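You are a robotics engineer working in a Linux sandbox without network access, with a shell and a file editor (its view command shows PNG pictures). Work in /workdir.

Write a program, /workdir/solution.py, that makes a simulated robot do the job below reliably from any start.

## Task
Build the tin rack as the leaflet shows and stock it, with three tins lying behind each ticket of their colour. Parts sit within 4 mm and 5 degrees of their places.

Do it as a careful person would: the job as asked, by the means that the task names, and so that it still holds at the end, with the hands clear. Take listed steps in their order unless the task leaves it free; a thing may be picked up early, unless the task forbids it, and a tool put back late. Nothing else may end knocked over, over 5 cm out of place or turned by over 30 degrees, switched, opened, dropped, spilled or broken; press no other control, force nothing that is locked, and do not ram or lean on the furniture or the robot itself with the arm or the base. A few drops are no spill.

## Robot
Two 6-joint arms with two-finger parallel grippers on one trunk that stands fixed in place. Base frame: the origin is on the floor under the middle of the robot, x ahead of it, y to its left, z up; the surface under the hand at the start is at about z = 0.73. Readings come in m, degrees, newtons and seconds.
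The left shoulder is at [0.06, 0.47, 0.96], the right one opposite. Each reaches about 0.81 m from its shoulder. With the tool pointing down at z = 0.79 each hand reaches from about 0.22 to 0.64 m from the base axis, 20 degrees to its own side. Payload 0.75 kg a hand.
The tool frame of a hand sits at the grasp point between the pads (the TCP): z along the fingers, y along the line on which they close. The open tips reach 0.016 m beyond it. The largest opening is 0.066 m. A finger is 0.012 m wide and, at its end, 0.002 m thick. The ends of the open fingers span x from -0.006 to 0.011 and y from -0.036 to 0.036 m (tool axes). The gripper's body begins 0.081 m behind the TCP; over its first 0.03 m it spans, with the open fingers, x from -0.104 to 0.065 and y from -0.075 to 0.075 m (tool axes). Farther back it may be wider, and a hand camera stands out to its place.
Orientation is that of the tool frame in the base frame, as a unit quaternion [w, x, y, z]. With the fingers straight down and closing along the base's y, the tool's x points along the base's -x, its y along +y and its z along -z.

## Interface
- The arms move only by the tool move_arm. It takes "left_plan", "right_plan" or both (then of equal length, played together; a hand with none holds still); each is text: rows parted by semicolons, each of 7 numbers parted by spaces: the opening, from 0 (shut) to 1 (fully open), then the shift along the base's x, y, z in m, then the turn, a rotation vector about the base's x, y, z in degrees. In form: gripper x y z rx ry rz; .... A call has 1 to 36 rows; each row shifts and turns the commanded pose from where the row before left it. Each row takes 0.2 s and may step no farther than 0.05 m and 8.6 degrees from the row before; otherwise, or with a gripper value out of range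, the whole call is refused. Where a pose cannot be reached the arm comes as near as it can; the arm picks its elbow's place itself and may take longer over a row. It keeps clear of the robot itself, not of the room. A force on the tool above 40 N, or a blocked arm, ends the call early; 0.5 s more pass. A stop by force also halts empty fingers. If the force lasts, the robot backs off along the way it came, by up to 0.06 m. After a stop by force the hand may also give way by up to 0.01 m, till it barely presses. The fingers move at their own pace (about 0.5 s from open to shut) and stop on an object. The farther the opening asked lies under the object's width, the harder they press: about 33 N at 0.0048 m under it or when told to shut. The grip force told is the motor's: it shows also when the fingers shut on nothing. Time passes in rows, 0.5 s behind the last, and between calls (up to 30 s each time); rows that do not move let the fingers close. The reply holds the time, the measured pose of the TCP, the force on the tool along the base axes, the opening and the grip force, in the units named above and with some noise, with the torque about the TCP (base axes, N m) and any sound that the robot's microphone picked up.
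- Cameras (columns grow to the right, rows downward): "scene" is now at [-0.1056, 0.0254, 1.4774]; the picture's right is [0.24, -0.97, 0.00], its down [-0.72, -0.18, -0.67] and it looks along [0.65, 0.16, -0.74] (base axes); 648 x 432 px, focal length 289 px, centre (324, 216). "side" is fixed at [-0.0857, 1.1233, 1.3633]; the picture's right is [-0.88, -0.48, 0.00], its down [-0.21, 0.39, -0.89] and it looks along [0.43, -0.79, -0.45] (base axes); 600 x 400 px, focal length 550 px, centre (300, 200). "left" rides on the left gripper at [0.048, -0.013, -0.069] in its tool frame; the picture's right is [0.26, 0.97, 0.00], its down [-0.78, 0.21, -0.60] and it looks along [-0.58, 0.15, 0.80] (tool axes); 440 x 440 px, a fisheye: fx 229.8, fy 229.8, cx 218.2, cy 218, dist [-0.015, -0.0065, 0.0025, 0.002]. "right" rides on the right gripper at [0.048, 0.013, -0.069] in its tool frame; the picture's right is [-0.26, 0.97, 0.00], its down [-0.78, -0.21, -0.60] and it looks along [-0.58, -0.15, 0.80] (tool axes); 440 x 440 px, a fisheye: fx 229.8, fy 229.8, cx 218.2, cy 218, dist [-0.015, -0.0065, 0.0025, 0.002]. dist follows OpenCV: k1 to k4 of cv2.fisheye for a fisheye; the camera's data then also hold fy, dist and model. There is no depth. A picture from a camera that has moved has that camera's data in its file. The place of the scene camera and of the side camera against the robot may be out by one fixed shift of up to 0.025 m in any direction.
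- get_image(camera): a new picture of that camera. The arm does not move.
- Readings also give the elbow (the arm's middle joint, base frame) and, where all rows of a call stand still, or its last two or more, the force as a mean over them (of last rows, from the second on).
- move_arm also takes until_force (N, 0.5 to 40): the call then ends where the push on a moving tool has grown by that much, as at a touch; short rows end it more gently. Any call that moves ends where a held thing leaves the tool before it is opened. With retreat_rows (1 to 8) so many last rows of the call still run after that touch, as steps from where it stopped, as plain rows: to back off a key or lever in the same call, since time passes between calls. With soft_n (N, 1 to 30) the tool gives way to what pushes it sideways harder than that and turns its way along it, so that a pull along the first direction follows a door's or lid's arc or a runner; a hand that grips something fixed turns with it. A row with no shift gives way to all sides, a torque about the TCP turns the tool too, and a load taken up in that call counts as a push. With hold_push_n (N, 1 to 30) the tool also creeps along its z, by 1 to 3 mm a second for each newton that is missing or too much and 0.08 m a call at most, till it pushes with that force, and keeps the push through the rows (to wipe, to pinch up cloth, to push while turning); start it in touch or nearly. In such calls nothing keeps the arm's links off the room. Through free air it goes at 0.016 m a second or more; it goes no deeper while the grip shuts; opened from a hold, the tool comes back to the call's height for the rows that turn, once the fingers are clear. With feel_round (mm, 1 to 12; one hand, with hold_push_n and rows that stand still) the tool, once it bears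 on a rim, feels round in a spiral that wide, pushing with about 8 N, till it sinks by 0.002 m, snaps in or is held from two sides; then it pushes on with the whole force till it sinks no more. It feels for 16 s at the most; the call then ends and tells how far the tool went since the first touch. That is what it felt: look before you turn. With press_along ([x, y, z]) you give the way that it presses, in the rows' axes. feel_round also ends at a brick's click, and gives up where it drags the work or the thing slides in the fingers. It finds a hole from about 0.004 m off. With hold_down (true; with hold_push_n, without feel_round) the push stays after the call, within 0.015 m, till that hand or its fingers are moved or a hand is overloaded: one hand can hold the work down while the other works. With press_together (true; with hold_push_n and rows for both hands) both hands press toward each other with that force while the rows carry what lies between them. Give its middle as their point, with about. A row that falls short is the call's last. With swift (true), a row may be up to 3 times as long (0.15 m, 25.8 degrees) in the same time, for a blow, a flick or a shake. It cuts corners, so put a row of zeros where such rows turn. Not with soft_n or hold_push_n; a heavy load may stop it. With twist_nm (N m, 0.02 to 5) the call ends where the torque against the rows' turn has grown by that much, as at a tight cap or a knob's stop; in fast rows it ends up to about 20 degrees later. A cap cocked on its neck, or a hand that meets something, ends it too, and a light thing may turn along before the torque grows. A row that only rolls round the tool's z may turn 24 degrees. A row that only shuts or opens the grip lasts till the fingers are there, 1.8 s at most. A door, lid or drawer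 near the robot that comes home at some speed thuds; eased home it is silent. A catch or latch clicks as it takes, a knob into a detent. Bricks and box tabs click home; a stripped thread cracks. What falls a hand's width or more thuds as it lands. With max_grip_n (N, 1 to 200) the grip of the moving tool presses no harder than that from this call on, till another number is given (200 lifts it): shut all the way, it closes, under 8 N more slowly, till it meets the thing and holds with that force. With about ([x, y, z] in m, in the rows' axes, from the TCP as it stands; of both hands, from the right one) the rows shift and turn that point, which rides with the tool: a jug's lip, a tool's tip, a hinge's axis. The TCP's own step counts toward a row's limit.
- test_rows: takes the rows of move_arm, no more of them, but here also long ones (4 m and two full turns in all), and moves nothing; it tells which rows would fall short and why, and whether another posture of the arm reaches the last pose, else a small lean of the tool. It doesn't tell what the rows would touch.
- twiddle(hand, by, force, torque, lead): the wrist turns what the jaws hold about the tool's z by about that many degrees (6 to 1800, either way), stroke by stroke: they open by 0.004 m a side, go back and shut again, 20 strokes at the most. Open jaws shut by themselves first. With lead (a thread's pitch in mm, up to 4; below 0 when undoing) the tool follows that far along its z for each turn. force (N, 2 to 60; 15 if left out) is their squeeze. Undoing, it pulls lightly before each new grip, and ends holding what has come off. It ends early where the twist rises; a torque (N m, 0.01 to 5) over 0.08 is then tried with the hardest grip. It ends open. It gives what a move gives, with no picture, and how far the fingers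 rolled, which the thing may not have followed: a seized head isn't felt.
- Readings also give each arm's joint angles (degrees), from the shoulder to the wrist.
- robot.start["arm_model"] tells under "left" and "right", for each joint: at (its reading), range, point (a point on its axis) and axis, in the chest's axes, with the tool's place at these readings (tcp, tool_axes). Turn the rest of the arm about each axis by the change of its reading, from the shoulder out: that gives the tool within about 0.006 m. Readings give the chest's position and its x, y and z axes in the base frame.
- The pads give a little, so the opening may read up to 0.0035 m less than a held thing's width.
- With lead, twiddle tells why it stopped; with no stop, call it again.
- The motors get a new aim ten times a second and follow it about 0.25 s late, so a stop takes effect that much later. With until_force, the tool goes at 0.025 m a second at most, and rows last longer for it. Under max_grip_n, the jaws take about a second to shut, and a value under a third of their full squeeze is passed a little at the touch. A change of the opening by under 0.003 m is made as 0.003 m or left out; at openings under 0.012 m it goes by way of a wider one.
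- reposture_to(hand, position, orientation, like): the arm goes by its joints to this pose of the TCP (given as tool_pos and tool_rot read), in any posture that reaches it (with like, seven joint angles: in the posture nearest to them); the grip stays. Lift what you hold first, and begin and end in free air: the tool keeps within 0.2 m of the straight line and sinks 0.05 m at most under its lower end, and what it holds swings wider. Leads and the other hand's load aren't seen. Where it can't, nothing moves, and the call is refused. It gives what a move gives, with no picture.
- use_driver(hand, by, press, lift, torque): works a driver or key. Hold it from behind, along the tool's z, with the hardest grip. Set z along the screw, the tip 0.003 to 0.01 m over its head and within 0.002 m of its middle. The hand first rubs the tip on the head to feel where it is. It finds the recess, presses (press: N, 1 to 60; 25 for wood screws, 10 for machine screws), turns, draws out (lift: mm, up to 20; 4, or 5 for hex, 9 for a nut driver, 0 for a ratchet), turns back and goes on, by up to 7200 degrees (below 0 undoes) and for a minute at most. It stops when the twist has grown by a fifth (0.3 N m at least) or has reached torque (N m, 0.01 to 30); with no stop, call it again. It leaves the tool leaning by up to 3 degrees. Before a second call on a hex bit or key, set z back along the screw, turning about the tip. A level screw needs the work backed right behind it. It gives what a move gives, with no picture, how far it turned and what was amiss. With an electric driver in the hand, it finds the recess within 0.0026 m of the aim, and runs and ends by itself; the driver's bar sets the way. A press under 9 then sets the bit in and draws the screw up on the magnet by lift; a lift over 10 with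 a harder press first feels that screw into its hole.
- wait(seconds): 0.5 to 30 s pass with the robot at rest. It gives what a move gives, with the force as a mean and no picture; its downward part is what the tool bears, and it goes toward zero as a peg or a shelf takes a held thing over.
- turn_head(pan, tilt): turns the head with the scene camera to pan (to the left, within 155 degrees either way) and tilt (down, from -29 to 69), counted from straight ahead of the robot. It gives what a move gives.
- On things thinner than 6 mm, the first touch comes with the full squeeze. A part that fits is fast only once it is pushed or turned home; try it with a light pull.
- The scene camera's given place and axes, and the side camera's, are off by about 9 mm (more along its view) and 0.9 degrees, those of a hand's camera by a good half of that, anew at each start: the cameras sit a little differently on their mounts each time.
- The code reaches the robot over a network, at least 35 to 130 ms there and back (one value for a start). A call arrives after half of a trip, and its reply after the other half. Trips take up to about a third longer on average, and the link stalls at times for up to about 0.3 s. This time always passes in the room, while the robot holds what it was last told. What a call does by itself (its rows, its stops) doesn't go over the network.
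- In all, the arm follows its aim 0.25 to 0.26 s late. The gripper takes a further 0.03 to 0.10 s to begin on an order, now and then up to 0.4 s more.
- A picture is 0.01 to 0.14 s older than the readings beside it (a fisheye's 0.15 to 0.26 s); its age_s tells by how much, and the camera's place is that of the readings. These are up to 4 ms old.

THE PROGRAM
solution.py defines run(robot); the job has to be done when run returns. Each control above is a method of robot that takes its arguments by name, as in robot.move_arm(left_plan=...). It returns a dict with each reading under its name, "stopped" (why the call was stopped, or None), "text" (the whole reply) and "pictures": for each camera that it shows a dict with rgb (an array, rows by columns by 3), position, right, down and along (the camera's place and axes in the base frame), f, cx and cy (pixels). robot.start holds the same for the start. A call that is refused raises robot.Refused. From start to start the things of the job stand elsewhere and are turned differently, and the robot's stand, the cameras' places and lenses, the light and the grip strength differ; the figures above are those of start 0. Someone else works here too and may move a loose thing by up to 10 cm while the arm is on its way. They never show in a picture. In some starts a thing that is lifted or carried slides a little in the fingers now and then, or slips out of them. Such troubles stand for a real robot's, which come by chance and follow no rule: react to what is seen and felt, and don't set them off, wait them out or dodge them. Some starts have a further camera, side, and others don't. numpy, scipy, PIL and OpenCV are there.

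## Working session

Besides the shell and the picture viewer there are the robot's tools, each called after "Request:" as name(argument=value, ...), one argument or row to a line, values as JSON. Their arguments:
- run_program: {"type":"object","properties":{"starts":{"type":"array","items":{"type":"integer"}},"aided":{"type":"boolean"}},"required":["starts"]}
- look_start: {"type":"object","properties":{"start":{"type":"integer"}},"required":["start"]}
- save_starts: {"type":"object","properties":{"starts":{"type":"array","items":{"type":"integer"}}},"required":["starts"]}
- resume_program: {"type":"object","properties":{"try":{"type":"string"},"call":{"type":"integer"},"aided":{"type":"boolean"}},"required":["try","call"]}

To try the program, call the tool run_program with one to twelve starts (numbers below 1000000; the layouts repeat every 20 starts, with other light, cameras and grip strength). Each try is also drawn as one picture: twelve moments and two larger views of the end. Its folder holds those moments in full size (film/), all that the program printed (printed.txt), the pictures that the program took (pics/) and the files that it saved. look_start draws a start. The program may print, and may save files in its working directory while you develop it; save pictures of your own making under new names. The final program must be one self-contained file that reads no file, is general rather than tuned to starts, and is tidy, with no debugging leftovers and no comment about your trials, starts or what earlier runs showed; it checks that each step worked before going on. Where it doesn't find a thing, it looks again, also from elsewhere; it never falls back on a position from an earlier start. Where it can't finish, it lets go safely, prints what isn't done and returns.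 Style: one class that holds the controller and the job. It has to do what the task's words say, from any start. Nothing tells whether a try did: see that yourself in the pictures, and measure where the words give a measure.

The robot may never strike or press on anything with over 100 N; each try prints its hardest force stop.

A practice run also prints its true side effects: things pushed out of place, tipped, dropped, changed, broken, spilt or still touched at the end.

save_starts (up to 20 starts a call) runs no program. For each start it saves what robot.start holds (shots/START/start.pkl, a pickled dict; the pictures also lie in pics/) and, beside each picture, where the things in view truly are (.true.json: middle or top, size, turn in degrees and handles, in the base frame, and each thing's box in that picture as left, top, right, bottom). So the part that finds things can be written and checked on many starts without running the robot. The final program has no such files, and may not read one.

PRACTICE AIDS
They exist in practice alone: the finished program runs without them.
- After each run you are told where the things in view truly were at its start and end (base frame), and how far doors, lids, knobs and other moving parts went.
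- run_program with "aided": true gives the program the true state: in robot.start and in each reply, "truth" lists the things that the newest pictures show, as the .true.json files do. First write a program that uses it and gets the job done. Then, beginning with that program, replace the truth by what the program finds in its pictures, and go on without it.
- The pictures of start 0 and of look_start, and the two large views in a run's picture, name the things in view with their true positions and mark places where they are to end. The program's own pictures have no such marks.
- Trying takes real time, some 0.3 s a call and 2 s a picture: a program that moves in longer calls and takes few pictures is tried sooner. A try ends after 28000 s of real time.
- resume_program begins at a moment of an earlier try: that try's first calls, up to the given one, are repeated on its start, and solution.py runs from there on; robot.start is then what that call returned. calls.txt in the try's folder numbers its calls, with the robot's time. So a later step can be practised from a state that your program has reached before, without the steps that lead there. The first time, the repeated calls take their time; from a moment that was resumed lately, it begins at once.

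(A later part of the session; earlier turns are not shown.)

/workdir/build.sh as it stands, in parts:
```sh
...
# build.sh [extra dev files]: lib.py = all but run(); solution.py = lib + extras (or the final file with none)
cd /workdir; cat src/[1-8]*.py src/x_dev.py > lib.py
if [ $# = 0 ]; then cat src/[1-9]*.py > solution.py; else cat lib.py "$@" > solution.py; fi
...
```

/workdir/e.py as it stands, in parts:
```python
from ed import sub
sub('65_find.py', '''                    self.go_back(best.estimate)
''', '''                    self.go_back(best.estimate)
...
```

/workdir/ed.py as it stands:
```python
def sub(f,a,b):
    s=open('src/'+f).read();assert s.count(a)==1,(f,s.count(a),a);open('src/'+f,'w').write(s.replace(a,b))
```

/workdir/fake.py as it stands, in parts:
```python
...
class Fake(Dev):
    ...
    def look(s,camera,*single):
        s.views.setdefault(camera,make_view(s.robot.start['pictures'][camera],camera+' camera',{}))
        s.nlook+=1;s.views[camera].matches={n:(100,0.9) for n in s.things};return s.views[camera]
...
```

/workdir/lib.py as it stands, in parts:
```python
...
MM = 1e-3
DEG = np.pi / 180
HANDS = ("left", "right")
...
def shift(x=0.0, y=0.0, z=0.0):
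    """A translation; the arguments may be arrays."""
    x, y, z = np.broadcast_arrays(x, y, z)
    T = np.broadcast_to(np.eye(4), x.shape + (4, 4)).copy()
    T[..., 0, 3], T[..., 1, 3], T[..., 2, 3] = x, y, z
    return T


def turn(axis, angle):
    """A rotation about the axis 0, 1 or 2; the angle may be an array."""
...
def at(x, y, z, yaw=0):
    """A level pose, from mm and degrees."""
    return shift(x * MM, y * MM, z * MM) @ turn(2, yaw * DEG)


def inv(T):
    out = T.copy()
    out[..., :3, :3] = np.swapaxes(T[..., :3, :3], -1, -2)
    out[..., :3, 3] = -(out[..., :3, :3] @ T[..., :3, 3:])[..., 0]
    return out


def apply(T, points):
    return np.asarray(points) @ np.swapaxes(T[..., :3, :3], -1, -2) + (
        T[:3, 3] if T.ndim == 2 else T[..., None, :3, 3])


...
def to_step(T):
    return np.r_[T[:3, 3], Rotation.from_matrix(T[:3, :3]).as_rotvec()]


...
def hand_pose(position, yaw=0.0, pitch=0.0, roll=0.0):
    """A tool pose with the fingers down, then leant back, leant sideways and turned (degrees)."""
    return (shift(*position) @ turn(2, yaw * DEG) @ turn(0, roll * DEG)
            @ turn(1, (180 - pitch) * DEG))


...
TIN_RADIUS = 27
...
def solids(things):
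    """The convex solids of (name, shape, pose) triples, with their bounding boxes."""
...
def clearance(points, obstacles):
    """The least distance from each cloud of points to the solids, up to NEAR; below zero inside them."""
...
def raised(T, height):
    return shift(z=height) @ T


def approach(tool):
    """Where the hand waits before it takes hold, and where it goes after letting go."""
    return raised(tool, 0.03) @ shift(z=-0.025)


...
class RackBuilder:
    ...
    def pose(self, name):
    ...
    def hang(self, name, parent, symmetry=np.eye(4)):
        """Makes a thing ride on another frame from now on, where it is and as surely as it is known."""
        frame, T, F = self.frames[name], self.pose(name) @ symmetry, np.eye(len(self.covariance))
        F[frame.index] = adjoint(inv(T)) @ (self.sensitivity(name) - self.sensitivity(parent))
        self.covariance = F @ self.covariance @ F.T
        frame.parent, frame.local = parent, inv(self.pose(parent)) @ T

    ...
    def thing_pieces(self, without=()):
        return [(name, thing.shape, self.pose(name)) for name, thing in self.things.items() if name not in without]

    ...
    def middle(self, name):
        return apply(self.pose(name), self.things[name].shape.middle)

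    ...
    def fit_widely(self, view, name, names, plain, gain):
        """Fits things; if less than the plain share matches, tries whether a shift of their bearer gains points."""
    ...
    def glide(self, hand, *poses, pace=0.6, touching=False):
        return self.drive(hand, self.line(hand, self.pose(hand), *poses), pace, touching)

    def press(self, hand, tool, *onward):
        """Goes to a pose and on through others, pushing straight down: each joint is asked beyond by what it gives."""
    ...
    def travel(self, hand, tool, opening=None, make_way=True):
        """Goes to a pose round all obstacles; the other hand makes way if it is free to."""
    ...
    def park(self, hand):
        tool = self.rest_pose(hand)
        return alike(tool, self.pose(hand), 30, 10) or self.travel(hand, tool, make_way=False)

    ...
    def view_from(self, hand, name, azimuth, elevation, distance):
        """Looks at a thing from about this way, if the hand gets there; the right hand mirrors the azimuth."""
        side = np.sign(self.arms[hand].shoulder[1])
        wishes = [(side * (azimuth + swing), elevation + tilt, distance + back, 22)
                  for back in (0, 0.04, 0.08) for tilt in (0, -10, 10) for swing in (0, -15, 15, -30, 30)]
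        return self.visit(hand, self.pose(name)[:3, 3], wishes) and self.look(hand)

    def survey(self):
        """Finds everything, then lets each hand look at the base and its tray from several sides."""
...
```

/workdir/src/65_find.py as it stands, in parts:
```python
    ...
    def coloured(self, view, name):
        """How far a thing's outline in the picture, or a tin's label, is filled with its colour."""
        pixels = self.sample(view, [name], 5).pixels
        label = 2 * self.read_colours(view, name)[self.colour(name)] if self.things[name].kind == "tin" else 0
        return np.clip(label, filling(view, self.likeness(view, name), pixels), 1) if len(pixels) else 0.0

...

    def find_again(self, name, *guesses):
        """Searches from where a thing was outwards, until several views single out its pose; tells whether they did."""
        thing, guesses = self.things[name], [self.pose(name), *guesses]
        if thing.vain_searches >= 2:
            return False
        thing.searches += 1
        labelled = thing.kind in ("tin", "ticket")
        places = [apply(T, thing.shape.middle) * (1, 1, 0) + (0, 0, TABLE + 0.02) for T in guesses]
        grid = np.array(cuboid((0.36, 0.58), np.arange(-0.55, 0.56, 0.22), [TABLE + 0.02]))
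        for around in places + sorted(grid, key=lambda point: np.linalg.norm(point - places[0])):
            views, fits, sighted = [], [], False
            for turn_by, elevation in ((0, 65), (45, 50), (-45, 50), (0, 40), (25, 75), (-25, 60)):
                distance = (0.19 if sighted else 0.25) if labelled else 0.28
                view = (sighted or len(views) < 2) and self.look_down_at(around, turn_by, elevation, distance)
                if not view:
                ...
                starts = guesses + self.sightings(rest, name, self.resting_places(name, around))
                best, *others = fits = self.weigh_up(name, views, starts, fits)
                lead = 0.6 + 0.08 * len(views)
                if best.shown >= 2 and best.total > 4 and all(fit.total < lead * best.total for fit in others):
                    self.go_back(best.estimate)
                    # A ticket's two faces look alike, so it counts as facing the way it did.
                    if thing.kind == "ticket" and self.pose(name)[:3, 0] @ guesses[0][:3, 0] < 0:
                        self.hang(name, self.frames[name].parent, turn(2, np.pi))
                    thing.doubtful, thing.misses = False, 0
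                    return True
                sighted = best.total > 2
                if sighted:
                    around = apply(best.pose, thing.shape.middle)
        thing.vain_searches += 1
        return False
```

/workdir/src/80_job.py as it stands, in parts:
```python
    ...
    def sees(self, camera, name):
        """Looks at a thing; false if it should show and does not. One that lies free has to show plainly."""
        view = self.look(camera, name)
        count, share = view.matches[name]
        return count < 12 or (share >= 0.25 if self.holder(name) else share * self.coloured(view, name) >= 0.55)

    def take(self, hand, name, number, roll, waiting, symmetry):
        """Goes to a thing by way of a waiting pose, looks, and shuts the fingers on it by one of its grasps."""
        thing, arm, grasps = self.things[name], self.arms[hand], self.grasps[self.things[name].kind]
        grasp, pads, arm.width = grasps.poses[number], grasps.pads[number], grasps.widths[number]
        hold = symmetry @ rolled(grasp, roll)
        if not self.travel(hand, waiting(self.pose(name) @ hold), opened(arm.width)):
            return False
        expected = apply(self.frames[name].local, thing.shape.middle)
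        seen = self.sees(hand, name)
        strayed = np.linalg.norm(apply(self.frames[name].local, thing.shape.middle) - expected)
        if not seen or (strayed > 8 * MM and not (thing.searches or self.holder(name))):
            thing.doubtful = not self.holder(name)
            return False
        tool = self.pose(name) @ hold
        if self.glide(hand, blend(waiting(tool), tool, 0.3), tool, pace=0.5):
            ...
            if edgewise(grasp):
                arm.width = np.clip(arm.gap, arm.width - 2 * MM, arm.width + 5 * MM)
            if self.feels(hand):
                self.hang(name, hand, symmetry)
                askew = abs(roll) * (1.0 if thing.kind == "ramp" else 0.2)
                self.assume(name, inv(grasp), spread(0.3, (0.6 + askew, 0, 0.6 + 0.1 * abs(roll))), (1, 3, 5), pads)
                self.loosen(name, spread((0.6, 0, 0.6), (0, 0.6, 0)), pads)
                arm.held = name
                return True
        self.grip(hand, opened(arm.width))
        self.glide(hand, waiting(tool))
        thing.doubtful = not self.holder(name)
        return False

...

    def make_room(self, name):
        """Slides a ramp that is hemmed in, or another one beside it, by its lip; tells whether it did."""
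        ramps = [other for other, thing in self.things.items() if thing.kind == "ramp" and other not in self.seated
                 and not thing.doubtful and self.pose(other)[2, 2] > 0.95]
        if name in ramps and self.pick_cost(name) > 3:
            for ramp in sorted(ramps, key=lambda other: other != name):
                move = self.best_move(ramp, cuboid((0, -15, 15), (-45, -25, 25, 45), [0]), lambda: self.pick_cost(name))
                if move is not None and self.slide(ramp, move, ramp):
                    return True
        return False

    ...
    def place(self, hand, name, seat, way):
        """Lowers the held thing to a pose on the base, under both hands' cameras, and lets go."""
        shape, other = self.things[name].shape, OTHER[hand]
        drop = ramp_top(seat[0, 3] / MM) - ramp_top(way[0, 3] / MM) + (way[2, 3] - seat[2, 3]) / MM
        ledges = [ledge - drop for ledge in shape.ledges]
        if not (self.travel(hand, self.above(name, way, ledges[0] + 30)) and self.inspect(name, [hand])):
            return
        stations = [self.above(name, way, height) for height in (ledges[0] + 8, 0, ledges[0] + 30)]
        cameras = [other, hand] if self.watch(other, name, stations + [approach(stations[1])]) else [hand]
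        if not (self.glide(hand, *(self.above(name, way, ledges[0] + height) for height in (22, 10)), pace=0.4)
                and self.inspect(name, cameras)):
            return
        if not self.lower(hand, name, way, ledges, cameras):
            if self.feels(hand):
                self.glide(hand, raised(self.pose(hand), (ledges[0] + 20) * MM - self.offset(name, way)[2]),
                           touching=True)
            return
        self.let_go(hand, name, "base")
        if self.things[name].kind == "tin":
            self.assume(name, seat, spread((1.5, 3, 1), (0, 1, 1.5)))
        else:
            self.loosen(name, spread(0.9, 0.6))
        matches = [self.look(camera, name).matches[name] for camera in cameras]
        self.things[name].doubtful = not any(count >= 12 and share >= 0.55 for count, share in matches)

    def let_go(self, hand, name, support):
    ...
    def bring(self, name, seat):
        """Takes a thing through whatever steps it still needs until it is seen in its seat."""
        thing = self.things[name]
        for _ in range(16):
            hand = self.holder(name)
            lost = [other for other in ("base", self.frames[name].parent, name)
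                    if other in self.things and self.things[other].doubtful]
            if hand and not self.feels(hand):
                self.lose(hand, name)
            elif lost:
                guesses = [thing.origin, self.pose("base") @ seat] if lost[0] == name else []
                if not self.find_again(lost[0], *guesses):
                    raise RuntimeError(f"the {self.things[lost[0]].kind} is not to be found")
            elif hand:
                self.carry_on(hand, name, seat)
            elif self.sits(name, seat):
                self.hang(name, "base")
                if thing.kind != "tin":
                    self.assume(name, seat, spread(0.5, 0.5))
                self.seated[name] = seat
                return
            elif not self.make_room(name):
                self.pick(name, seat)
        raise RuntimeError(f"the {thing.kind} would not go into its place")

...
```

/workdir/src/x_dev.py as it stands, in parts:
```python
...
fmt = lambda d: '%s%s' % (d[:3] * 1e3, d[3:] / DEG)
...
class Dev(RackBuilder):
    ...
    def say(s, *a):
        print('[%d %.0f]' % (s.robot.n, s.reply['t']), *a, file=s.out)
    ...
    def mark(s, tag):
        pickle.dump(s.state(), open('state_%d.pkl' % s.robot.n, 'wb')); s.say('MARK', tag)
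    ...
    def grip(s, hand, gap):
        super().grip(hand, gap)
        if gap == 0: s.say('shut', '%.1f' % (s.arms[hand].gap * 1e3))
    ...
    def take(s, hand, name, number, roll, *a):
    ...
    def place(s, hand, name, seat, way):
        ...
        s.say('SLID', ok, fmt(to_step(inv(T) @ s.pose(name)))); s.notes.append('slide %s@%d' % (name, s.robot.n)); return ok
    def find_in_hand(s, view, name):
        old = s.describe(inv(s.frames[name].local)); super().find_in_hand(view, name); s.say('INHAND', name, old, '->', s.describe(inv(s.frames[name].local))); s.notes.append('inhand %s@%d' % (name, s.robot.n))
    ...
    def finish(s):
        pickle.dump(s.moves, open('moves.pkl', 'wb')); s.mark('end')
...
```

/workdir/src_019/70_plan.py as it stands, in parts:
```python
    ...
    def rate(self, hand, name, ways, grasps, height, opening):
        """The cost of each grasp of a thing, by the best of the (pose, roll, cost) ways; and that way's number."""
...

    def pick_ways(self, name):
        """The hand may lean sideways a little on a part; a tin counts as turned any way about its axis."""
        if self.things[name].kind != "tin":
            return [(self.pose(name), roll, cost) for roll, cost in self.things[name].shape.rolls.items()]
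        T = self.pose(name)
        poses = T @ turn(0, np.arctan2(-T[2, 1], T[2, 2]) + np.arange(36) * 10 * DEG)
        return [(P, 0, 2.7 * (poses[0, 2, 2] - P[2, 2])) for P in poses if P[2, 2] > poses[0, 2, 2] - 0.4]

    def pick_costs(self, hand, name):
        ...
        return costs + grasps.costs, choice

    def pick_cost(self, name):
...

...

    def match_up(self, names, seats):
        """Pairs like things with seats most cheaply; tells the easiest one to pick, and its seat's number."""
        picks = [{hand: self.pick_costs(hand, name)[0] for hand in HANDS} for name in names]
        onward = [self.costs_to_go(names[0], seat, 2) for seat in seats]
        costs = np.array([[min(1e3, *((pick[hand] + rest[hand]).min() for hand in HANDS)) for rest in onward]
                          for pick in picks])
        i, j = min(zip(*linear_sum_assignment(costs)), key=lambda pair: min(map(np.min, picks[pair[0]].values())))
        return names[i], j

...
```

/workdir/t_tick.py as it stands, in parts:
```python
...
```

View /workdir/v/s1.png

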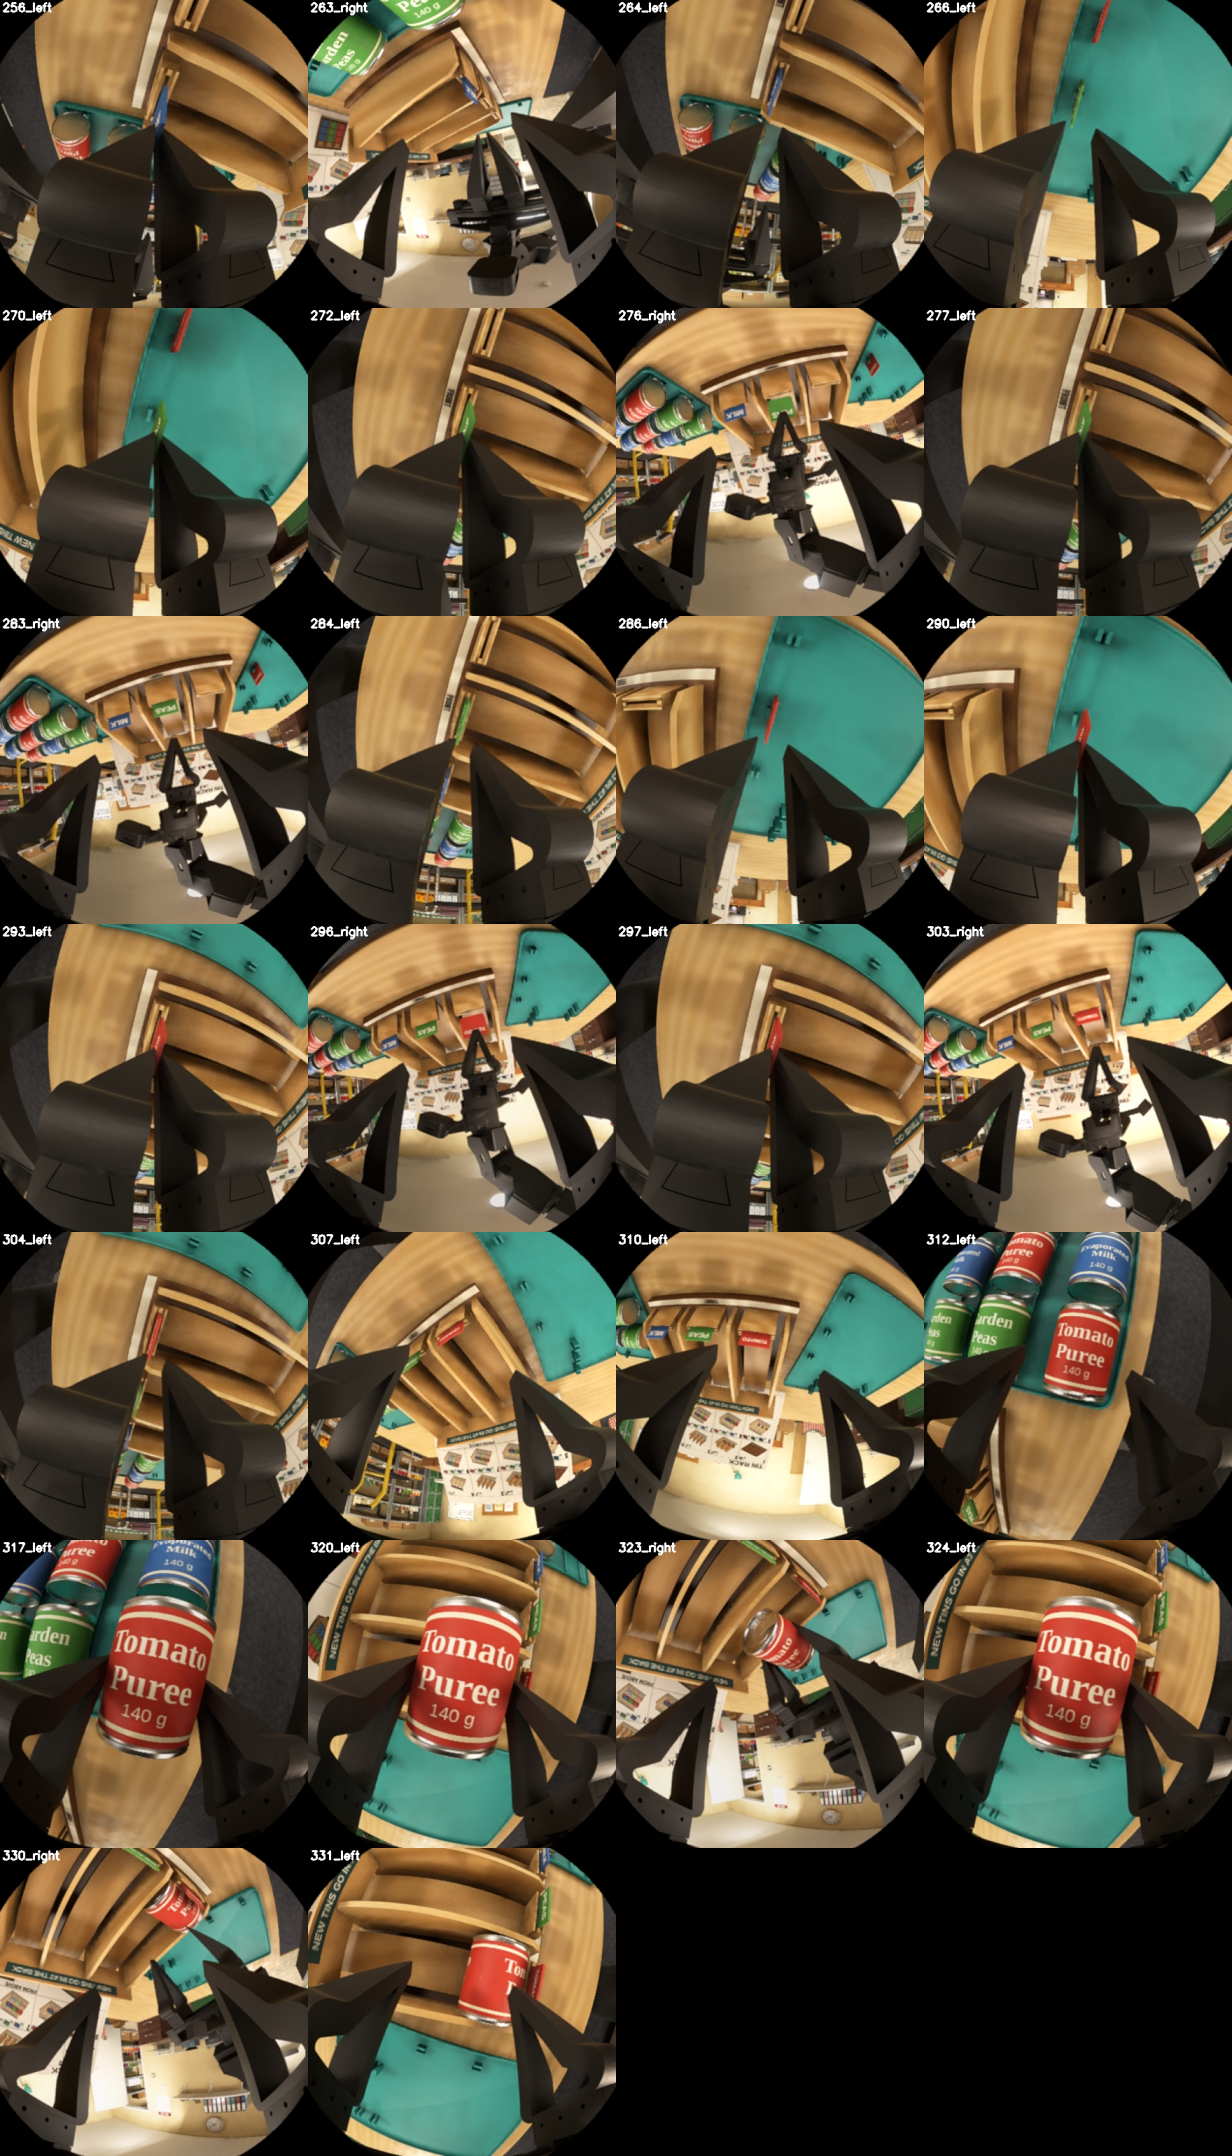

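View /workdir/v/s2.png

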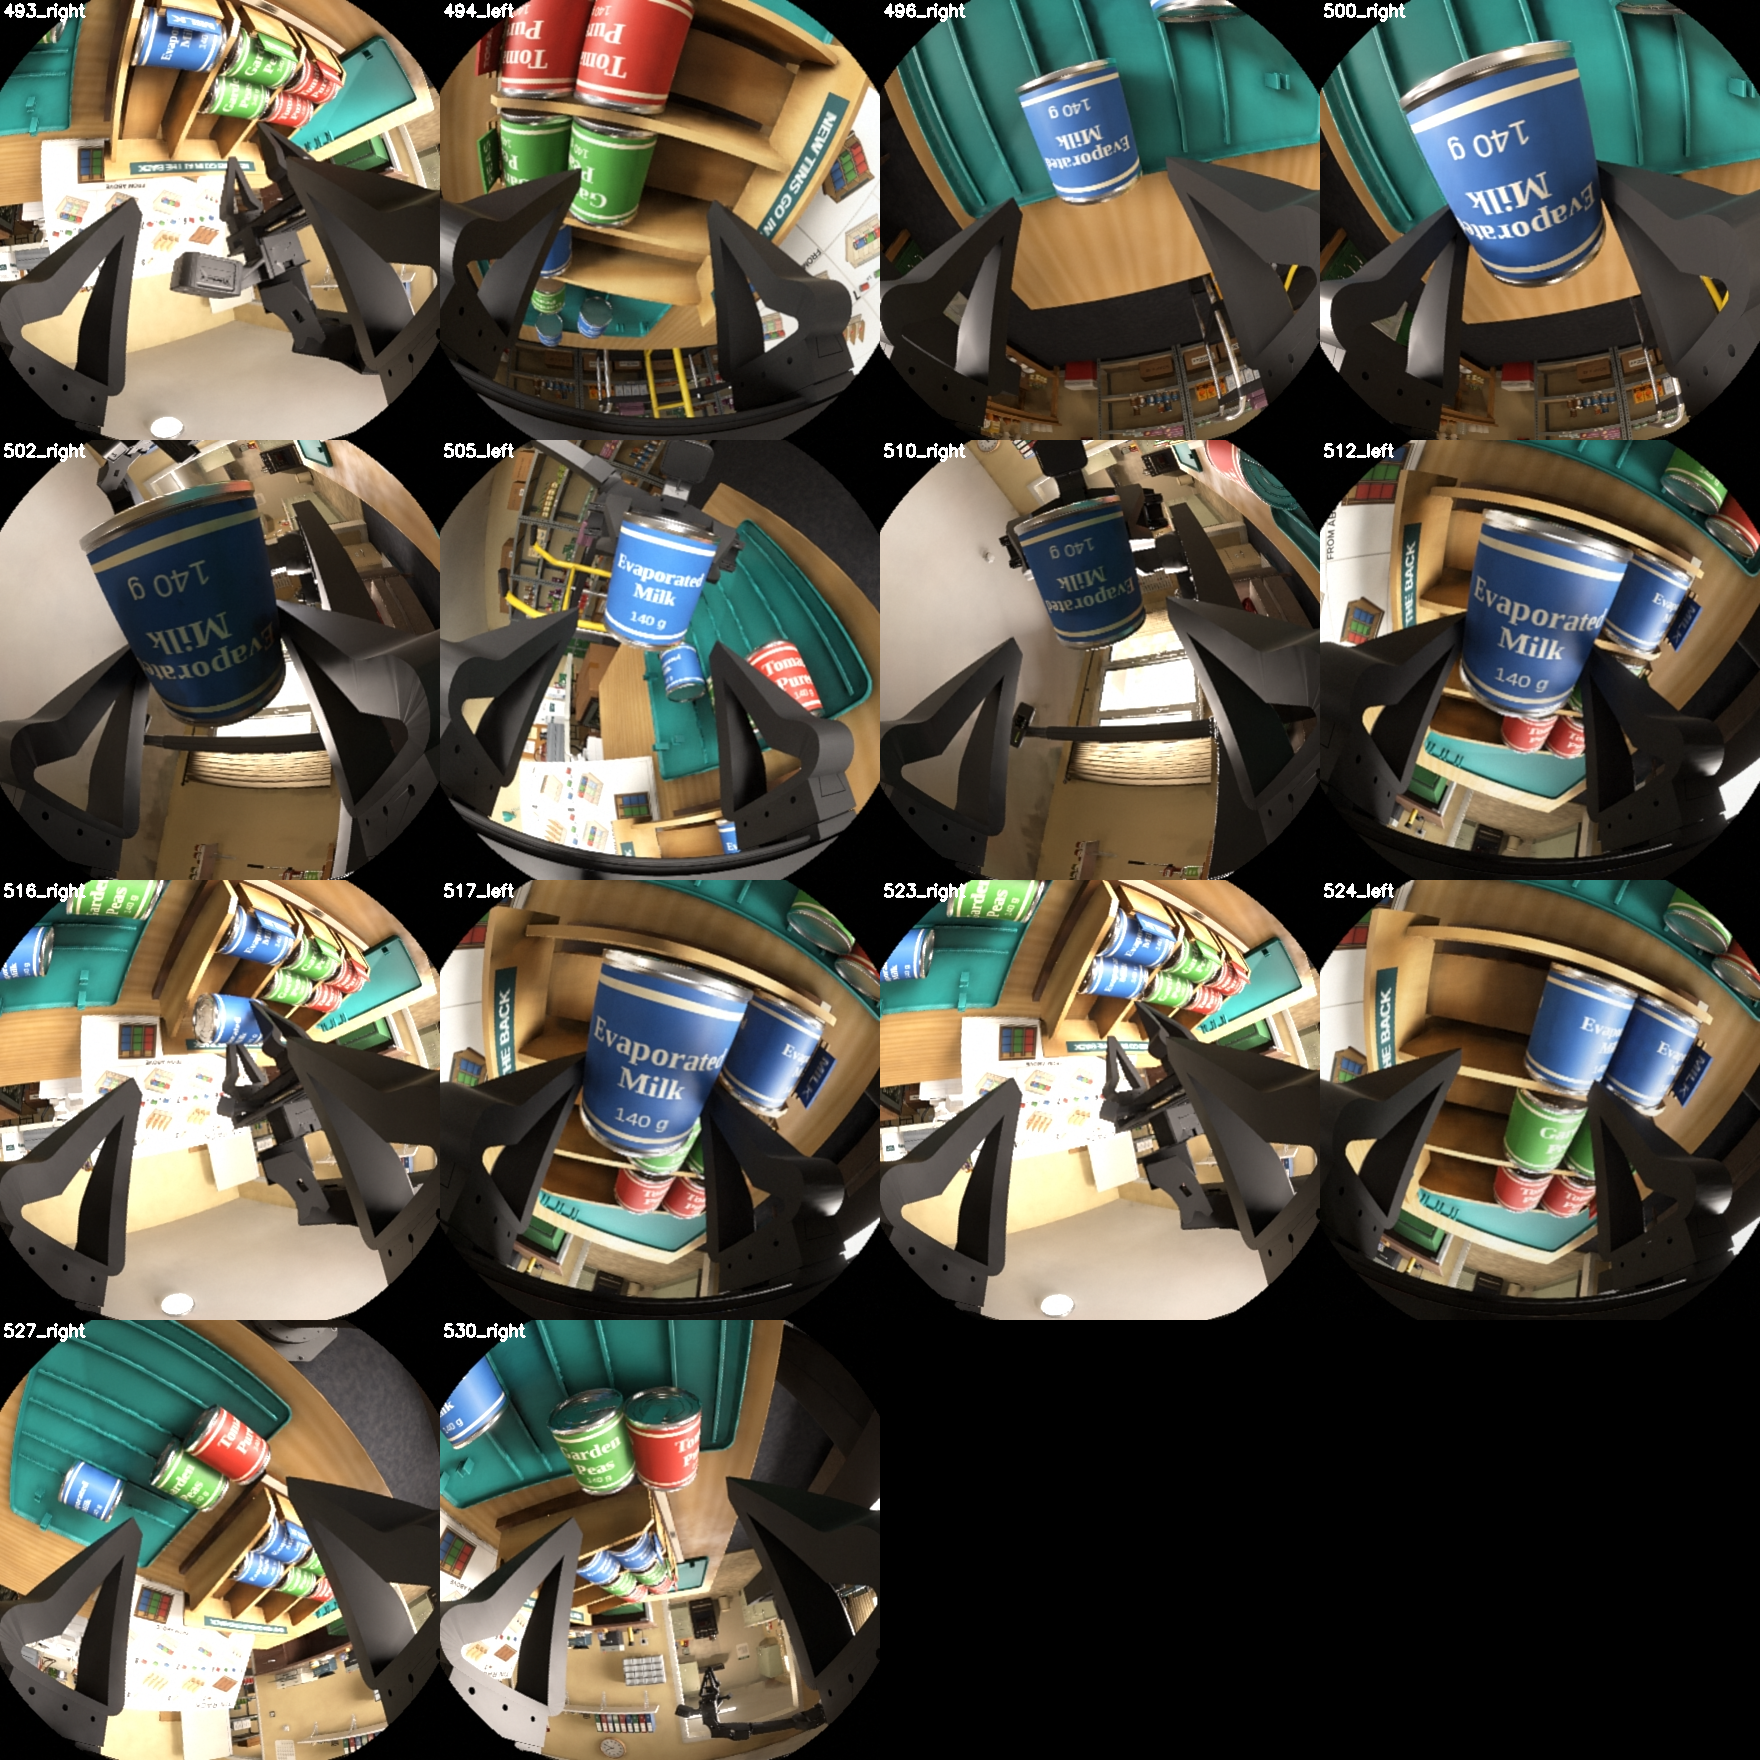

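```bash
cd /workdir; sed -n 215,275p src/20_shapes.py; sed -n 1,58p src/40_estimate.py; grep -n "def hang" -A16 src/40_estimate.py; grep -n "def assume" -A14 src/40_estimate.py; grep -n "def hand_pose" -A8 src/*.py; grep -n "def approach" -A6 src/[1-9]*.py;  grep -n "def middle" -A4 src/[1-9]*.py; sed -n 1,16p src/20_shapes.py
```

```text
def tin_shape():
    angles = np.arange(24) * 15 * DEG
    ring = np.c_[0 * angles, np.cos(angles), np.sin(angles)] * TIN_RADIUS
    x = np.array([1.0, 0, 0])
    edges = []
    for z, a, b in zip(np.roll(ring, 1, 0), ring, np.roll(ring, -1, 0)):
        edges.append(edge(a - 30 * x, a + 30 * x, 3 * (b - a), 3 * (z - a), smooth=1, group=len(edges)))
        for k, end in enumerate((-x, x)):
            edges.append(edge(a + 35 * end, b + 35 * end, -8 * end, -0.3 * a, group=1 + 3 * k))
            edges.append(edge(a + 24 * end, b + 24 * end, -8 * end, 3 * end, 1, group=2 + 3 * k))
            edges.append(edge(a + 26.6 * end, b + 26.6 * end, 3.5 * end, -3 * end, 1, group=3 + 3 * k))
    colours = [(a + s * x, "label") for a in ring[::2] for s in (-21, -12, 0, 12, 21)]
    pads = [(s, -2, cost) for s, cost in ((0, 0), (-15, 0.1), (15, 0.1), (-24, 0.8), (24, 0.8))]
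    return make_part(edges, [np.vstack([ring[::2] - 35 * x, ring[::2] + 35 * x])], colours, pads, spans=[],
                     width=54, weight=1.7, pitches=(-90, -70, *range(-45, 46, 15), 70, 90), turnover=turn(0, np.pi),
                     lift=30, ledges=[48], tilts=(0,), leans=range(-90, 91, 10), yaws=range(-180, 0, 10))


def finger_shape(side):
    corners = [(x, side * y, z) for z, xs, thick in ((16, (-3, 9), 2.5), (-45, (-24, 30), 30), (-81, (-19, 24), 30))
               for x in xs for y in (0, thick)]
    return make_shape([], [corners], spacing=7)


def palm_shape():
    return make_shape([], [cuboid((-20, 25), (-75, 75), (-97, -76)), cuboid((-104, -55), (-25, 25), (-130, -90)),
                           cuboid((-55, 28), (-30, 30), (-135, -97)), cuboid((-28, 28), (-30, 30), (-225, -135))],
                      spacing=16)


SHAPES = {
    "base": base_shape(), "leaflet": leaflet_shape(),
    "parts tray": tray_shape(74), "tins tray": tray_shape(95),
    "ramp": ramp_shape(), "divider": divider_shape(), "header": header_shape(),
    "ticket": ticket_shape(), "tin": tin_shape(),
}
TRAY_RIM = make_shape([], [cuboid(xs, ys, (0, 80)) for side in (-1, 1) for xs, ys in (
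    ((side * 171, side * 172), (-137, 137)), ((-172, 172), (side * 136, side * 137)))], spacing=5000)
FINGERS = {side: finger_shape(side) for side in (-1, 1)}
PALM = palm_shape()
LENS = make_shape([], [cuboid((-12, 12), (-12, 12), (-14, 9)), cuboid((-30, 5), (-10, 10), (-40, -14))], spacing=10)
LENS_PLACE = np.array([48, 0, -69]) * MM
HAND_BALLS = ((3, 3, 10, 8), (3, 5, -5, 13), (3, 8, -25, 20), (3, 10, -50, 28), (2, 0, -87, 26), (2, 50, -87, 26),
              (48, 13, -72, 17), (32, 0, -97, 22), (-80, 0, -110, 32), (-35, 0, -116, 28), (0, 0, -150, 38),
              (0, 0, -200, 38))
FOREARM_LINK = make_shape([], [cuboid((-27, 27), (-32, 32), (-25, 300))], spacing=40)
UPPER_LINK = make_shape([], [cuboid((-25, 45), (-45, 45), (-30, 325))], spacing=60)
MOUNTS = [[(60 + 115 * np.cos(angle), y + 115 * np.sin(angle), z)
           for angle in np.arange(8) * 45 * DEG for z in (0, 1020)] for y in (-470, 470)]
ROOM = make_shape([], [cuboid((-300, 190), (-900, 900), (0, 840)), cuboid((0, 1500), (-1500, 1500), (0, 730)), *MOUNTS],
                  spacing=5000)

# What each tray holds, and where.
KIT = {
    "parts tray": [("ramp", at(78 * i - 135.3, 21, TRAY_FLOOR, -90)) for i in range(3)]
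    + [("ticket", at(78 * i - 135.3, -119, TRAY_FLOOR)) for i in range(3)]
    + [("divider", at(36 * i + 81.7, 4.4, TRAY_FLOOR + TAB_DEPTH, -90)) for i in range(3)],
    "tins tray": [("tin", at(84 * i - 134.6, 90 * j + 0.6, TRAY_FLOOR + TIN_RADIUS, -90))
                  for i in range(3) for j in (1, 0, -1)]
    + [("header", at(102, 0.6, TRAY_FLOOR + 0.4, -90)), ("divider", at(150.3, 5.4, TRAY_FLOOR + TAB_DEPTH, -90))],
}


# ---------------------------------------------------------------- the controller and the job

def spread(shifts, turns):
    """Six standard deviations, from mm and degrees."""
    return np.r_[np.broadcast_to(shifts, 3) * MM, np.broadcast_to(turns, 3) * DEG]


def alike(A, B, shifts, turns):
    """Whether two poses lie within so many mm and degrees of each other."""
    return np.linalg.norm(difference(A, B) / spread(shifts, turns)) < 1


ARM_ERROR = np.array([1.0, 1.5, 1.5, 2.2, 2.2, 2.5]) * DEG
ARM_DRIFT = spread(0.9, 0.25)
SLIDE = spread((1.5, 0, 1.5), (0, 1.5, 0))
WOBBLE = spread(0.1, 0.15)
NUDGE = spread((1.5, 1.5, 0), (0, 0, 0.5))
GOOD_MATCH = 0.35
CELL = 6 * MM
HANDOVER = 1.2
BACK_OFF = 0.05
RELEASE = 9 * MM
PUSH = 7 * MM


def seats(kind):
    """The places of a kind of part on the base, from left to right."""
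    floor = BASE_TOP - POCKET_DEPTH
    return {"ramp": [at(0, y, floor) for y in LANES.values()],
            "divider": [at(0, y, BASE_TOP) for y in SLOTS],
            "header": [at(99.1, 0, BASE_TOP + 50.2, -90)],
            "ticket": [at(-101.5, y, floor + 58 - TICKET_DEPTH, -90) for y in LANES.values()]}[kind]


def tin_seat(colour, row):
    x = -95.5 + TIN_RADIUS * (1 + 1.968 * row)
    return at(x, LANES[colour], BASE_TOP - POCKET_DEPTH + ramp_top(x) + 1.016 * TIN_RADIUS, -90)


class RackBuilder:
    """Keeps one Kalman filter over the arms' errors and all things' poses, and does the job by it."""

    def __init__(self, robot):
        self.robot = robot
        self.reply = robot.start
        self.random = np.random.default_rng(0)
        self.covariance = np.zeros((0, 0))
        self.frames, self.arms, self.things = {}, {}, {}
        self.seated, self.views = {}, {}
        self.grasps = {kind: make_grasps(shape) for kind, shape in SHAPES.items() if hasattr(shape, "pads")}
        self.head = camera_pose(robot.start["pictures"]["scene"])
        self.add_frame("scene camera", "head", np.eye(4), spread(14, 0.7))
        for hand in HANDS:
            self.add_arm(hand)

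    # ------------------------------------------------------------ the estimate
157:    def hang(self, name, parent, symmetry=np.eye(4)):
158-        """Makes a thing ride on another frame from now on, where it is and as surely as it is known."""
159-        frame, T, F = self.frames[name], self.pose(name) @ symmetry, np.eye(len(self.covariance))
160-        F[frame.index] = adjoint(inv(T)) @ (self.sensitivity(name) - self.sensitivity(parent))
161-        self.covariance = F @ self.covariance @ F.T
162-        frame.parent, frame.local = parent, inv(self.pose(parent)) @ T
163-
164-    def assume(self, name, local, deviations, axes=range(6), pivot=np.eye(4)):
165-        """Puts a thing at a pose on its parent along some of a pivot's six axes, whatever was known of them."""
166-        frame, chosen = self.frames[name], np.isin(range(6), axes)
167-        step = to_step(inv(local @ pivot) @ frame.local @ pivot)
168-        frame.local = local @ pivot @ to_pose(step * ~chosen) @ inv(pivot)
169-        F = np.eye(len(self.covariance))
170-        F[frame.index, frame.index] = adjoint(pivot) @ np.diag(~chosen) @ adjoint(inv(pivot))
171-        self.covariance = F @ self.covariance @ F.T
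172-        self.loosen(name, deviations * chosen, pivot)
173-
164:    def assume(self, name, local, deviations, axes=range(6), pivot=np.eye(4)):
165-        """Puts a thing at a pose on its parent along some of a pivot's six axes, whatever was known of them."""
166-        frame, chosen = self.frames[name], np.isin(range(6), axes)
167-        step = to_step(inv(local @ pivot) @ frame.local @ pivot)
168-        frame.local = local @ pivot @ to_pose(step * ~chosen) @ inv(pivot)
169-        F = np.eye(len(self.covariance))
170-        F[frame.index, frame.index] = adjoint(pivot) @ np.diag(~chosen) @ adjoint(inv(pivot))
171-        self.covariance = F @ self.covariance @ F.T
172-        self.loosen(name, deviations * chosen, pivot)
173-
174-    def read_pose(self, hand):
175-        T = shift(*self.reply[hand + "_tool_pos"])
176-        T[:3, :3] = Rotation.from_quat(np.roll(self.reply[hand + "_tool_rot"], -1)).as_matrix()
177-        return T
178-
src/10_geometry.py:165:def hand_pose(position, yaw=0.0, pitch=0.0, roll=0.0):
src/10_geometry.py-166-    """A tool pose with the fingers down, then leant back, leant sideways and turned (degrees)."""
src/10_geometry.py-167-    return (shift(*position) @ turn(2, yaw * DEG) @ turn(0, roll * DEG)
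src/10_geometry.py-168-            @ turn(1, (180 - pitch) * DEG))
src/30_vision.py:231:def approach(tool):
src/30_vision.py-232-    """Where the hand waits before it takes hold, and where it goes after letting go."""
src/30_vision.py-233-    return raised(tool, 0.03) @ shift(z=-0.025)
src/40_estimate.py:221:    def middle(self, name):
src/40_estimate.py-222-        return apply(self.pose(name), self.things[name].shape.middle)
src/40_estimate.py-223-
src/40_estimate.py-224-    def holder(self, name):
src/40_estimate.py-225-        return next((hand for hand, arm in self.arms.items() if arm.held == name), None)


# ---------------------------------------------------------------- shapes
# Sizes are in mm. A part's x runs along it, its z up, and the fingers close along its y.

PLANES = 14
TABLE = 0.73
TRAY_FLOOR = 4
BASE_TOP = 16
POCKET_DEPTH = 12
TAB_DEPTH = 10
TICKET_DEPTH = 14
LANES = {"red": 81, "green": 0, "blue": -81}
SLOTS = (121.5, 40.5, -40.5, -121.5)
TIN_RADIUS = 27
```

```bash
cd /workdir; export OMP_NUM_THREADS=1 OPENBLAS_NUM_THREADS=1; grep -h "^cpu" runs/01[2348]_*/printed.txt | grep -o "\(slip\|search\|inhand\) [a-z]*" | sort | uniq -c; sed -e "s/DONE (ticket \\\\d)/DONE ((?:ramp|divider|header|tin) \\\\d+)/" -e "s/out.append(.*/best=max(float(x.split('\/')[1])*float(x.split('\/')[2]) for x in r if int(x.split('\/')[0])>=8); out+=[name+' '+' '.join(r)]*(best<0.7)/" t_tick.py > t_tick2.py; python t_tick2.py '018_*' '014_*' 2>&1 | tail -26
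```

```text
      1 search base
     11 search divider
      2 search header
     11 search ramp
      5 search ticket
     13 search tin
      1 search tins
      3 slip ramp
     11 slip tin
014_start107 
014_start127 
014_start147 
014_start61 
014_start62 
014_start64 
014_start65 
014_start67 
014_start68 
014_start69 
014_start74 
014_start76 
018_start300 
018_start301 
018_start302 
018_start303 
018_start304 
018_start305 
018_start306 
018_start307 
018_start308 
018_start309 
018_start310 
018_start311 
```

```bash
cd /workdir; export OMP_NUM_THREADS=1 OPENBLAS_NUM_THREADS=1; cp -r src src_020; python - <<'E'
from ed import sub
sub('65_find.py','''    def find_again(self, name, *guesses):
''','''    def bears_out(self, view, name):
        """Whether a picture plainly shows a thing where it is believed to be."""
        count, share = view.matches[name]
        return count >= 8 and share * self.coloured(view, name) >= 0.55

    def confirm(self, name):
        """Looks at a thing in the rack from several sides; tells whether two pictures bear out its place."""
        shown = 0
        for hand, azimuth in product(HANDS, (0, -35)):
            view = self.view_from(hand, name, azimuth, 45, 0.2)
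            if view:
                view.matches.update(self.fit_widely(view, name, [name], 0.75, 5))
                shown += self.bears_out(view, name)
            if shown == 2:
                return True
        return False

    def find_again(self, name, *guesses):
        """Clears the doubt about a thing, by a second look if it was left in the rack, else by a search."""
        thing = self.things[name]
        found = self.frames[name].parent == "base" and self.confirm(name)
        if not found and thing.vain_searches < 2:
            found = self.search(name, [self.pose(name), *guesses])
            thing.searches += 1
            thing.vain_searches += not found
        if found:
            thing.doubtful, thing.misses = False, 0
        return found

    def search(self, name, guesses):
''')
sub('65_find.py','''        thing, guesses = self.things[name], [self.pose(name), *guesses]
        if thing.vain_searches >= 2:
            return False
        thing.searches += 1
''','''        thing = self.things[name]
''')
sub('65_find.py','''                    thing.doubtful, thing.misses = False, 0
                    return True
''','''                    return True
''')
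sub('65_find.py','''        thing.vain_searches += 1
        return False''','''        return False''')
sub('80_job.py','''        matches = [self.look(camera, name).matches[name] for camera in cameras]
        self.things[name].doubtful = not any(count >= 12 and share >= 0.55 for count, share in matches)
''','''        shown = [self.bears_out(self.look(camera, name), name) for camera in cameras]
        self.things[name].doubtful = not any(shown)
''')
sub('70_plan.py','''        T = self.pose(name)
        poses = T @ turn(0, np.arctan2(-T[2, 1], T[2, 2]) + np.arange(36) * 10 * DEG)
''','''        poses = self.upright(name) @ turn(0, np.arange(36) * 10 * DEG)
''')
sub('70_plan.py','''    def pick_ways(self, name):
''','''    def upright(self, name):
        """A tin's pose, turned about its axis so that its y is level and its z points up."""
        T = self.pose(name)
        return T @ turn(0, np.arctan2(-T[2, 1], T[2, 2]))

    def pick_ways(self, name):
''')
sub('70_plan.py','''    def match_up(self''','''    def useful_rolls(self, name):
        """The (tin, mm along its y) rolls after which a tin can be picked; those of stray tins come first."""
        rolls = []
        for tin, way in product(self.things, (-30, 30)):
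            thing, frame, goal = self.things[tin], self.frames[tin], self.upright(tin) @ at(0, way, 0)
            beside = np.linalg.norm(self.middle(tin) - self.middle(name)) < 80 * MM
            if thing.kind == "tin" and beside and frame.parent != "base" and goal[2, 2] > 0.95 and goal[0, 3] > 0.285:
                room = clearance(apply(raised(goal, 8 * MM), thing.shape.skin), solids(self.thing_pieces([tin])))
                start, frame.local = frame.local, inv(self.pose(frame.parent)) @ goal
                if room > 3 * MM and np.isfinite(self.pick_cost(name)):
                    rolls.append((tin, way))
                frame.local = start
        return sorted(rolls, key=lambda roll: -self.things[roll[0]].searches)

    def match_up(self''')
sub('80_job.py','''    def make_room(self, name):
        """Slides a ramp that is hemmed in, or another one beside it, by its lip; tells whether it did."""
''','''    def roll(self, name, way):
        """Rolls a lying tin so many mm along its y, with shut fingertips that press on its top."""
        ways = np.linspace(0, way, 7)
        angles = (ways - 0.7 * way) / TIN_RADIUS
        spots = shift(0, ways * MM + TIN_RADIUS * MM * np.sin(angles), TIN_RADIUS * MM * np.cos(angles))
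        tips = np.array([hand_pose((0, 0, 0), yaw, pitch) for yaw in (0, 180) for pitch in range(-30, 31, 15)])
        tips = tips @ shift(-0.003, 0, -0.016)
        costs = tips[:, 2, 2] + [sum(self.rate(hand, name, [(self.upright(name) @ spot, 0, 0.0)], tips, 0.05, 0.0)[0]
                                     for spot in spots[::3]) for hand in HANDS]
        side, number = np.unravel_index(costs.argmin(), costs.shape)
        hand, tools = HANDS[side], spots @ tips[number]
        if not (np.isfinite(costs.min()) and self.travel(hand, approach(self.upright(name) @ tools[0]), 0.0)):
            return False
        if self.sees(hand, name):
            start = self.upright(name)
            self.glide(hand, raised(start @ tools[0], 8 * MM), pace=0.4)
            self.press(hand, *start @ tools)
            self.glide(hand, raised(self.pose(hand), 0.05), pace=0.3, touching=True)
            self.frames[name].local = inv(self.pose(self.frames[name].parent)) @ start @ at(0, way, 0)
        self.things[name].doubtful = True
        return self.find_again(name)

    def make_room(self, name):
        """Rolls a tin or slides a ramp that is hemmed in, or another one beside it; tells whether it did."""
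        if self.things[name].kind == "tin":
            return np.isinf(self.pick_cost(name)) and any(self.roll(*roll) for roll in self.useful_rolls(name))
''')
sub('x_dev.py','''    def find_in_hand(s, view, name):''','''    def roll(s, name, way):
        s.mark('roll'); T = s.upright(name); s.say('ROLL', name, fmt(to_step(T)), way); ok = super().roll(name, way)
        s.say('ROLLED', ok, fmt(to_step(inv(T) @ s.upright(name)))); s.notes.append('roll %s@%d' % (name, s.robot.n)); return ok
    def confirm(s, name):
        ok = super().confirm(name); s.say('CONFIRM', name, ok); s.notes.append('confirm %s@%d %s' % (name, s.robot.n, ok)); return ok
    def find_in_hand(s, view, name):''')
E
cat > src/x_roll.py <<'E'


def run(robot):
    """sets tins down against their neighbours, then has the program make room and pick them"""
    b = Dev(robot); r = np.random.default_rng(int(abs(robot.start['left_tool_pos'][0] * 1e4)))
    try:
        b.survey()
        tins = [n for n, t in b.things.items() if t.kind == 'tin']; home = {n: b.frames[n].local for n in tins}
        for j in r.permutation(3):
            i = int(r.integers(3)); name = tins[3 * i + j]
            side = 1 if i == 0 else -1 if i == 2 else int(r.choice([-1, 1]))
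            other = tins[3 * (i + side) + j]
            rated = {h: b.pick_costs(h, name) for h in HANDS}
            costs = np.array([rated[h][0] for h in HANDS]); k, number = np.unravel_index(costs.argmin(), costs.shape); hand = HANDS[k]
            T, roll, _ = b.pick_ways(name)[rated[hand][1][number]]
            if not b.take(hand, name, number, roll, approach, inv(b.pose(name)) @ T): continue
            tool = b.pose(hand); way = b.pose('tins tray')[:3, 0] * side * 0.024 + b.pose('tins tray')[:3, 1] * r.uniform(-0.006, 0.006)
            b.glide(hand, raised(tool, 0.03), raised(shift(*way) @ tool, 0.03), touching=True)
            b.hang(name, None); b.arms[hand].held = None; b.grip(hand, 0.064); b.glide(hand, raised(b.pose(hand), 0.05))
            b.frames[name].local = raised(b.frames[name].local, -0.03)
            b.things[name].doubtful = True; b.find_again(name)
            want = name if r.random() < 0.6 else other
            gap = lambda: np.linalg.norm(b.middle(name) - b.middle(other)) * 1e3
            g0, c0 = gap(), b.pick_cost(want); n = 0
            while n < 3 and b.make_room(want): n += 1
            print(name, 'to', other, 'want', want, 'apart %.0f cost %.1f -> rolls %d apart %.0f cost %.1f' % (g0, c0, n, gap(), b.pick_cost(want)))
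    finally:
        for h in HANDS: b.park(h)
        b.notes = []; b.finish()
E
./build.sh src/x_roll.py; awk 'length>120' src/[1-9]*.py; cat fake.py | head -70
```

```text
"""kinematic stand-in for the robot, with perfect sight, to test planning offline"""
from dev import *
from truth import load
import io,sys
class FakeRobot:
    class Refused(Exception): pass
    def __init__(s,i):
        s.start,s.T=load(i);s.cmd={};s.gap={h:0.066 for h in HANDS};s.t=0;s.b=None
    def reply(s):
        r=dict(t=s.t,stopped=None,text='')
        for h in HANDS:
            a=s.b.arms[h];T=s.cmd.setdefault(h,forward(a.shoulder,a.angles));q,reach=inverse(a.shoulder,T)
            if reach>0.6045: print('REACH',h,reach)
            T=forward(a.shoulder,q)
            r[h+'_joint angles']=np.insert(q*a.signs/DEG,2,0);r[h+'_tool_pos']=T[:3,3];r[h+'_tool_rot']=np.roll(Rotation.from_matrix(T[:3,:3]).as_quat(),1)
            r[h+'_finger_gap']=s.gap[h];r[h+'_contact_force']=[0,0,0];r[h+'_finger_force']=0
        return r
    def reposture_to(s,hand,position,orientation,like):
        T=shift(*position);T[:3,:3]=Rotation.from_quat(np.roll(orientation,-1)).as_matrix();s.cmd[hand]=T;return s.reply()
    def move_arm(s,**kw):
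        for h in HANDS:
            for row in kw.get(h+'_plan','').split(';'):
                if not row: continue
                v=np.array(row.split(),float);T=s.cmd[h];N=to_pose(np.r_[0,0,0,v[4:]*DEG])@T;N[:3,3]=T[:3,3]+v[1:4];s.cmd[h]=N;s.t+=0.2
                assert np.linalg.norm(v[1:4])<=0.05 and np.linalg.norm(v[4:])<=8.6 and 0<=v[0]<=1
                w=s.b.width_between(h);s.gap[h]=max(v[0]*0.066,w)
        s.t+=0.6;return s.reply()
class Fake(Dev):
    def __init__(s,i,quiet=True):
        lib.LAG[:,[1,3,4]]=0;lib.LAG[:,2]*=0.01
        r=FakeRobot(i);super().__init__(r);r.b=s;s.T=r.T;s.out=io.StringIO() if quiet else sys.stdout;s.nlook=0
    def mark(s,tag): s.say('MARK',tag)
    def width_between(s,h):
        p=apply(s.pose(h),PAD)
        for n,t in s.things.items():
            if hasattr(t.shape,'width') and clearance(p[None],solids([(n,t.shape,s.pose(n))]))<0.001: return 0.011 if t.kind=='ramp' and apply(inv(s.pose(n)),p)[0]<-0.095 else (t.shape.width-1)*MM
        return 0.015*(clearance(p[None],solids([('',SHAPES['base'],s.pose('base'))]))<0.001)
    def find_kit(s):
        T=s.T;B=[t for t in T if 'base' in t['name']][0];r=min([t for t in T if t['name']=='ramp'],key=lambda t:t['centre'][0]);n=[t for t in T if t['name'].endswith(' tin')];c=np.mean([t['centre'] for t in n],0)
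        P={'base':shift(*B['centre'][:2],TABLE)@at(1.8,0,0,B['yaw']+90),'parts tray':shift(r['centre'][0]+.1353,r['centre'][1]-.021,TABLE),'tins tray':shift(c[0],c[1],TABLE)@turn(2,(n[0]['yaw']+90)*DEG)@at(50.6,-.6,0),'leaflet':shift(B['centre'][0]+.17,B['centre'][1]-0.03,TABLE)}
        for name,X in P.items():
            s.add_thing(name,name,None,X,spread(.1,.1))
            for kind,local in KIT.get(name,()): s.add_thing(f"{kind} {len(s.things)}",kind,name,local,spread(.1,.1))
        for n,c in zip([n for n in s.things if s.things[n].kind in('tin','ticket')],'brgrbggrbgbr'): s.things[n].votes[{'r':'red','g':'green','b':'blue'}[c]]=5
    def look(s,camera,*single):
        s.views.setdefault(camera,make_view(s.robot.start['pictures'][camera],camera+' camera',{}))
        s.nlook+=1;s.views[camera].matches={n:(100,0.9) for n in s.things};return s.views[camera]
    def coloured(s,view,name): return 1.0
    def let_go(s,hand,name,support):
        super().let_go(hand,name,support)
        if support=='base': s.frames[name].local=s.way[1]
```

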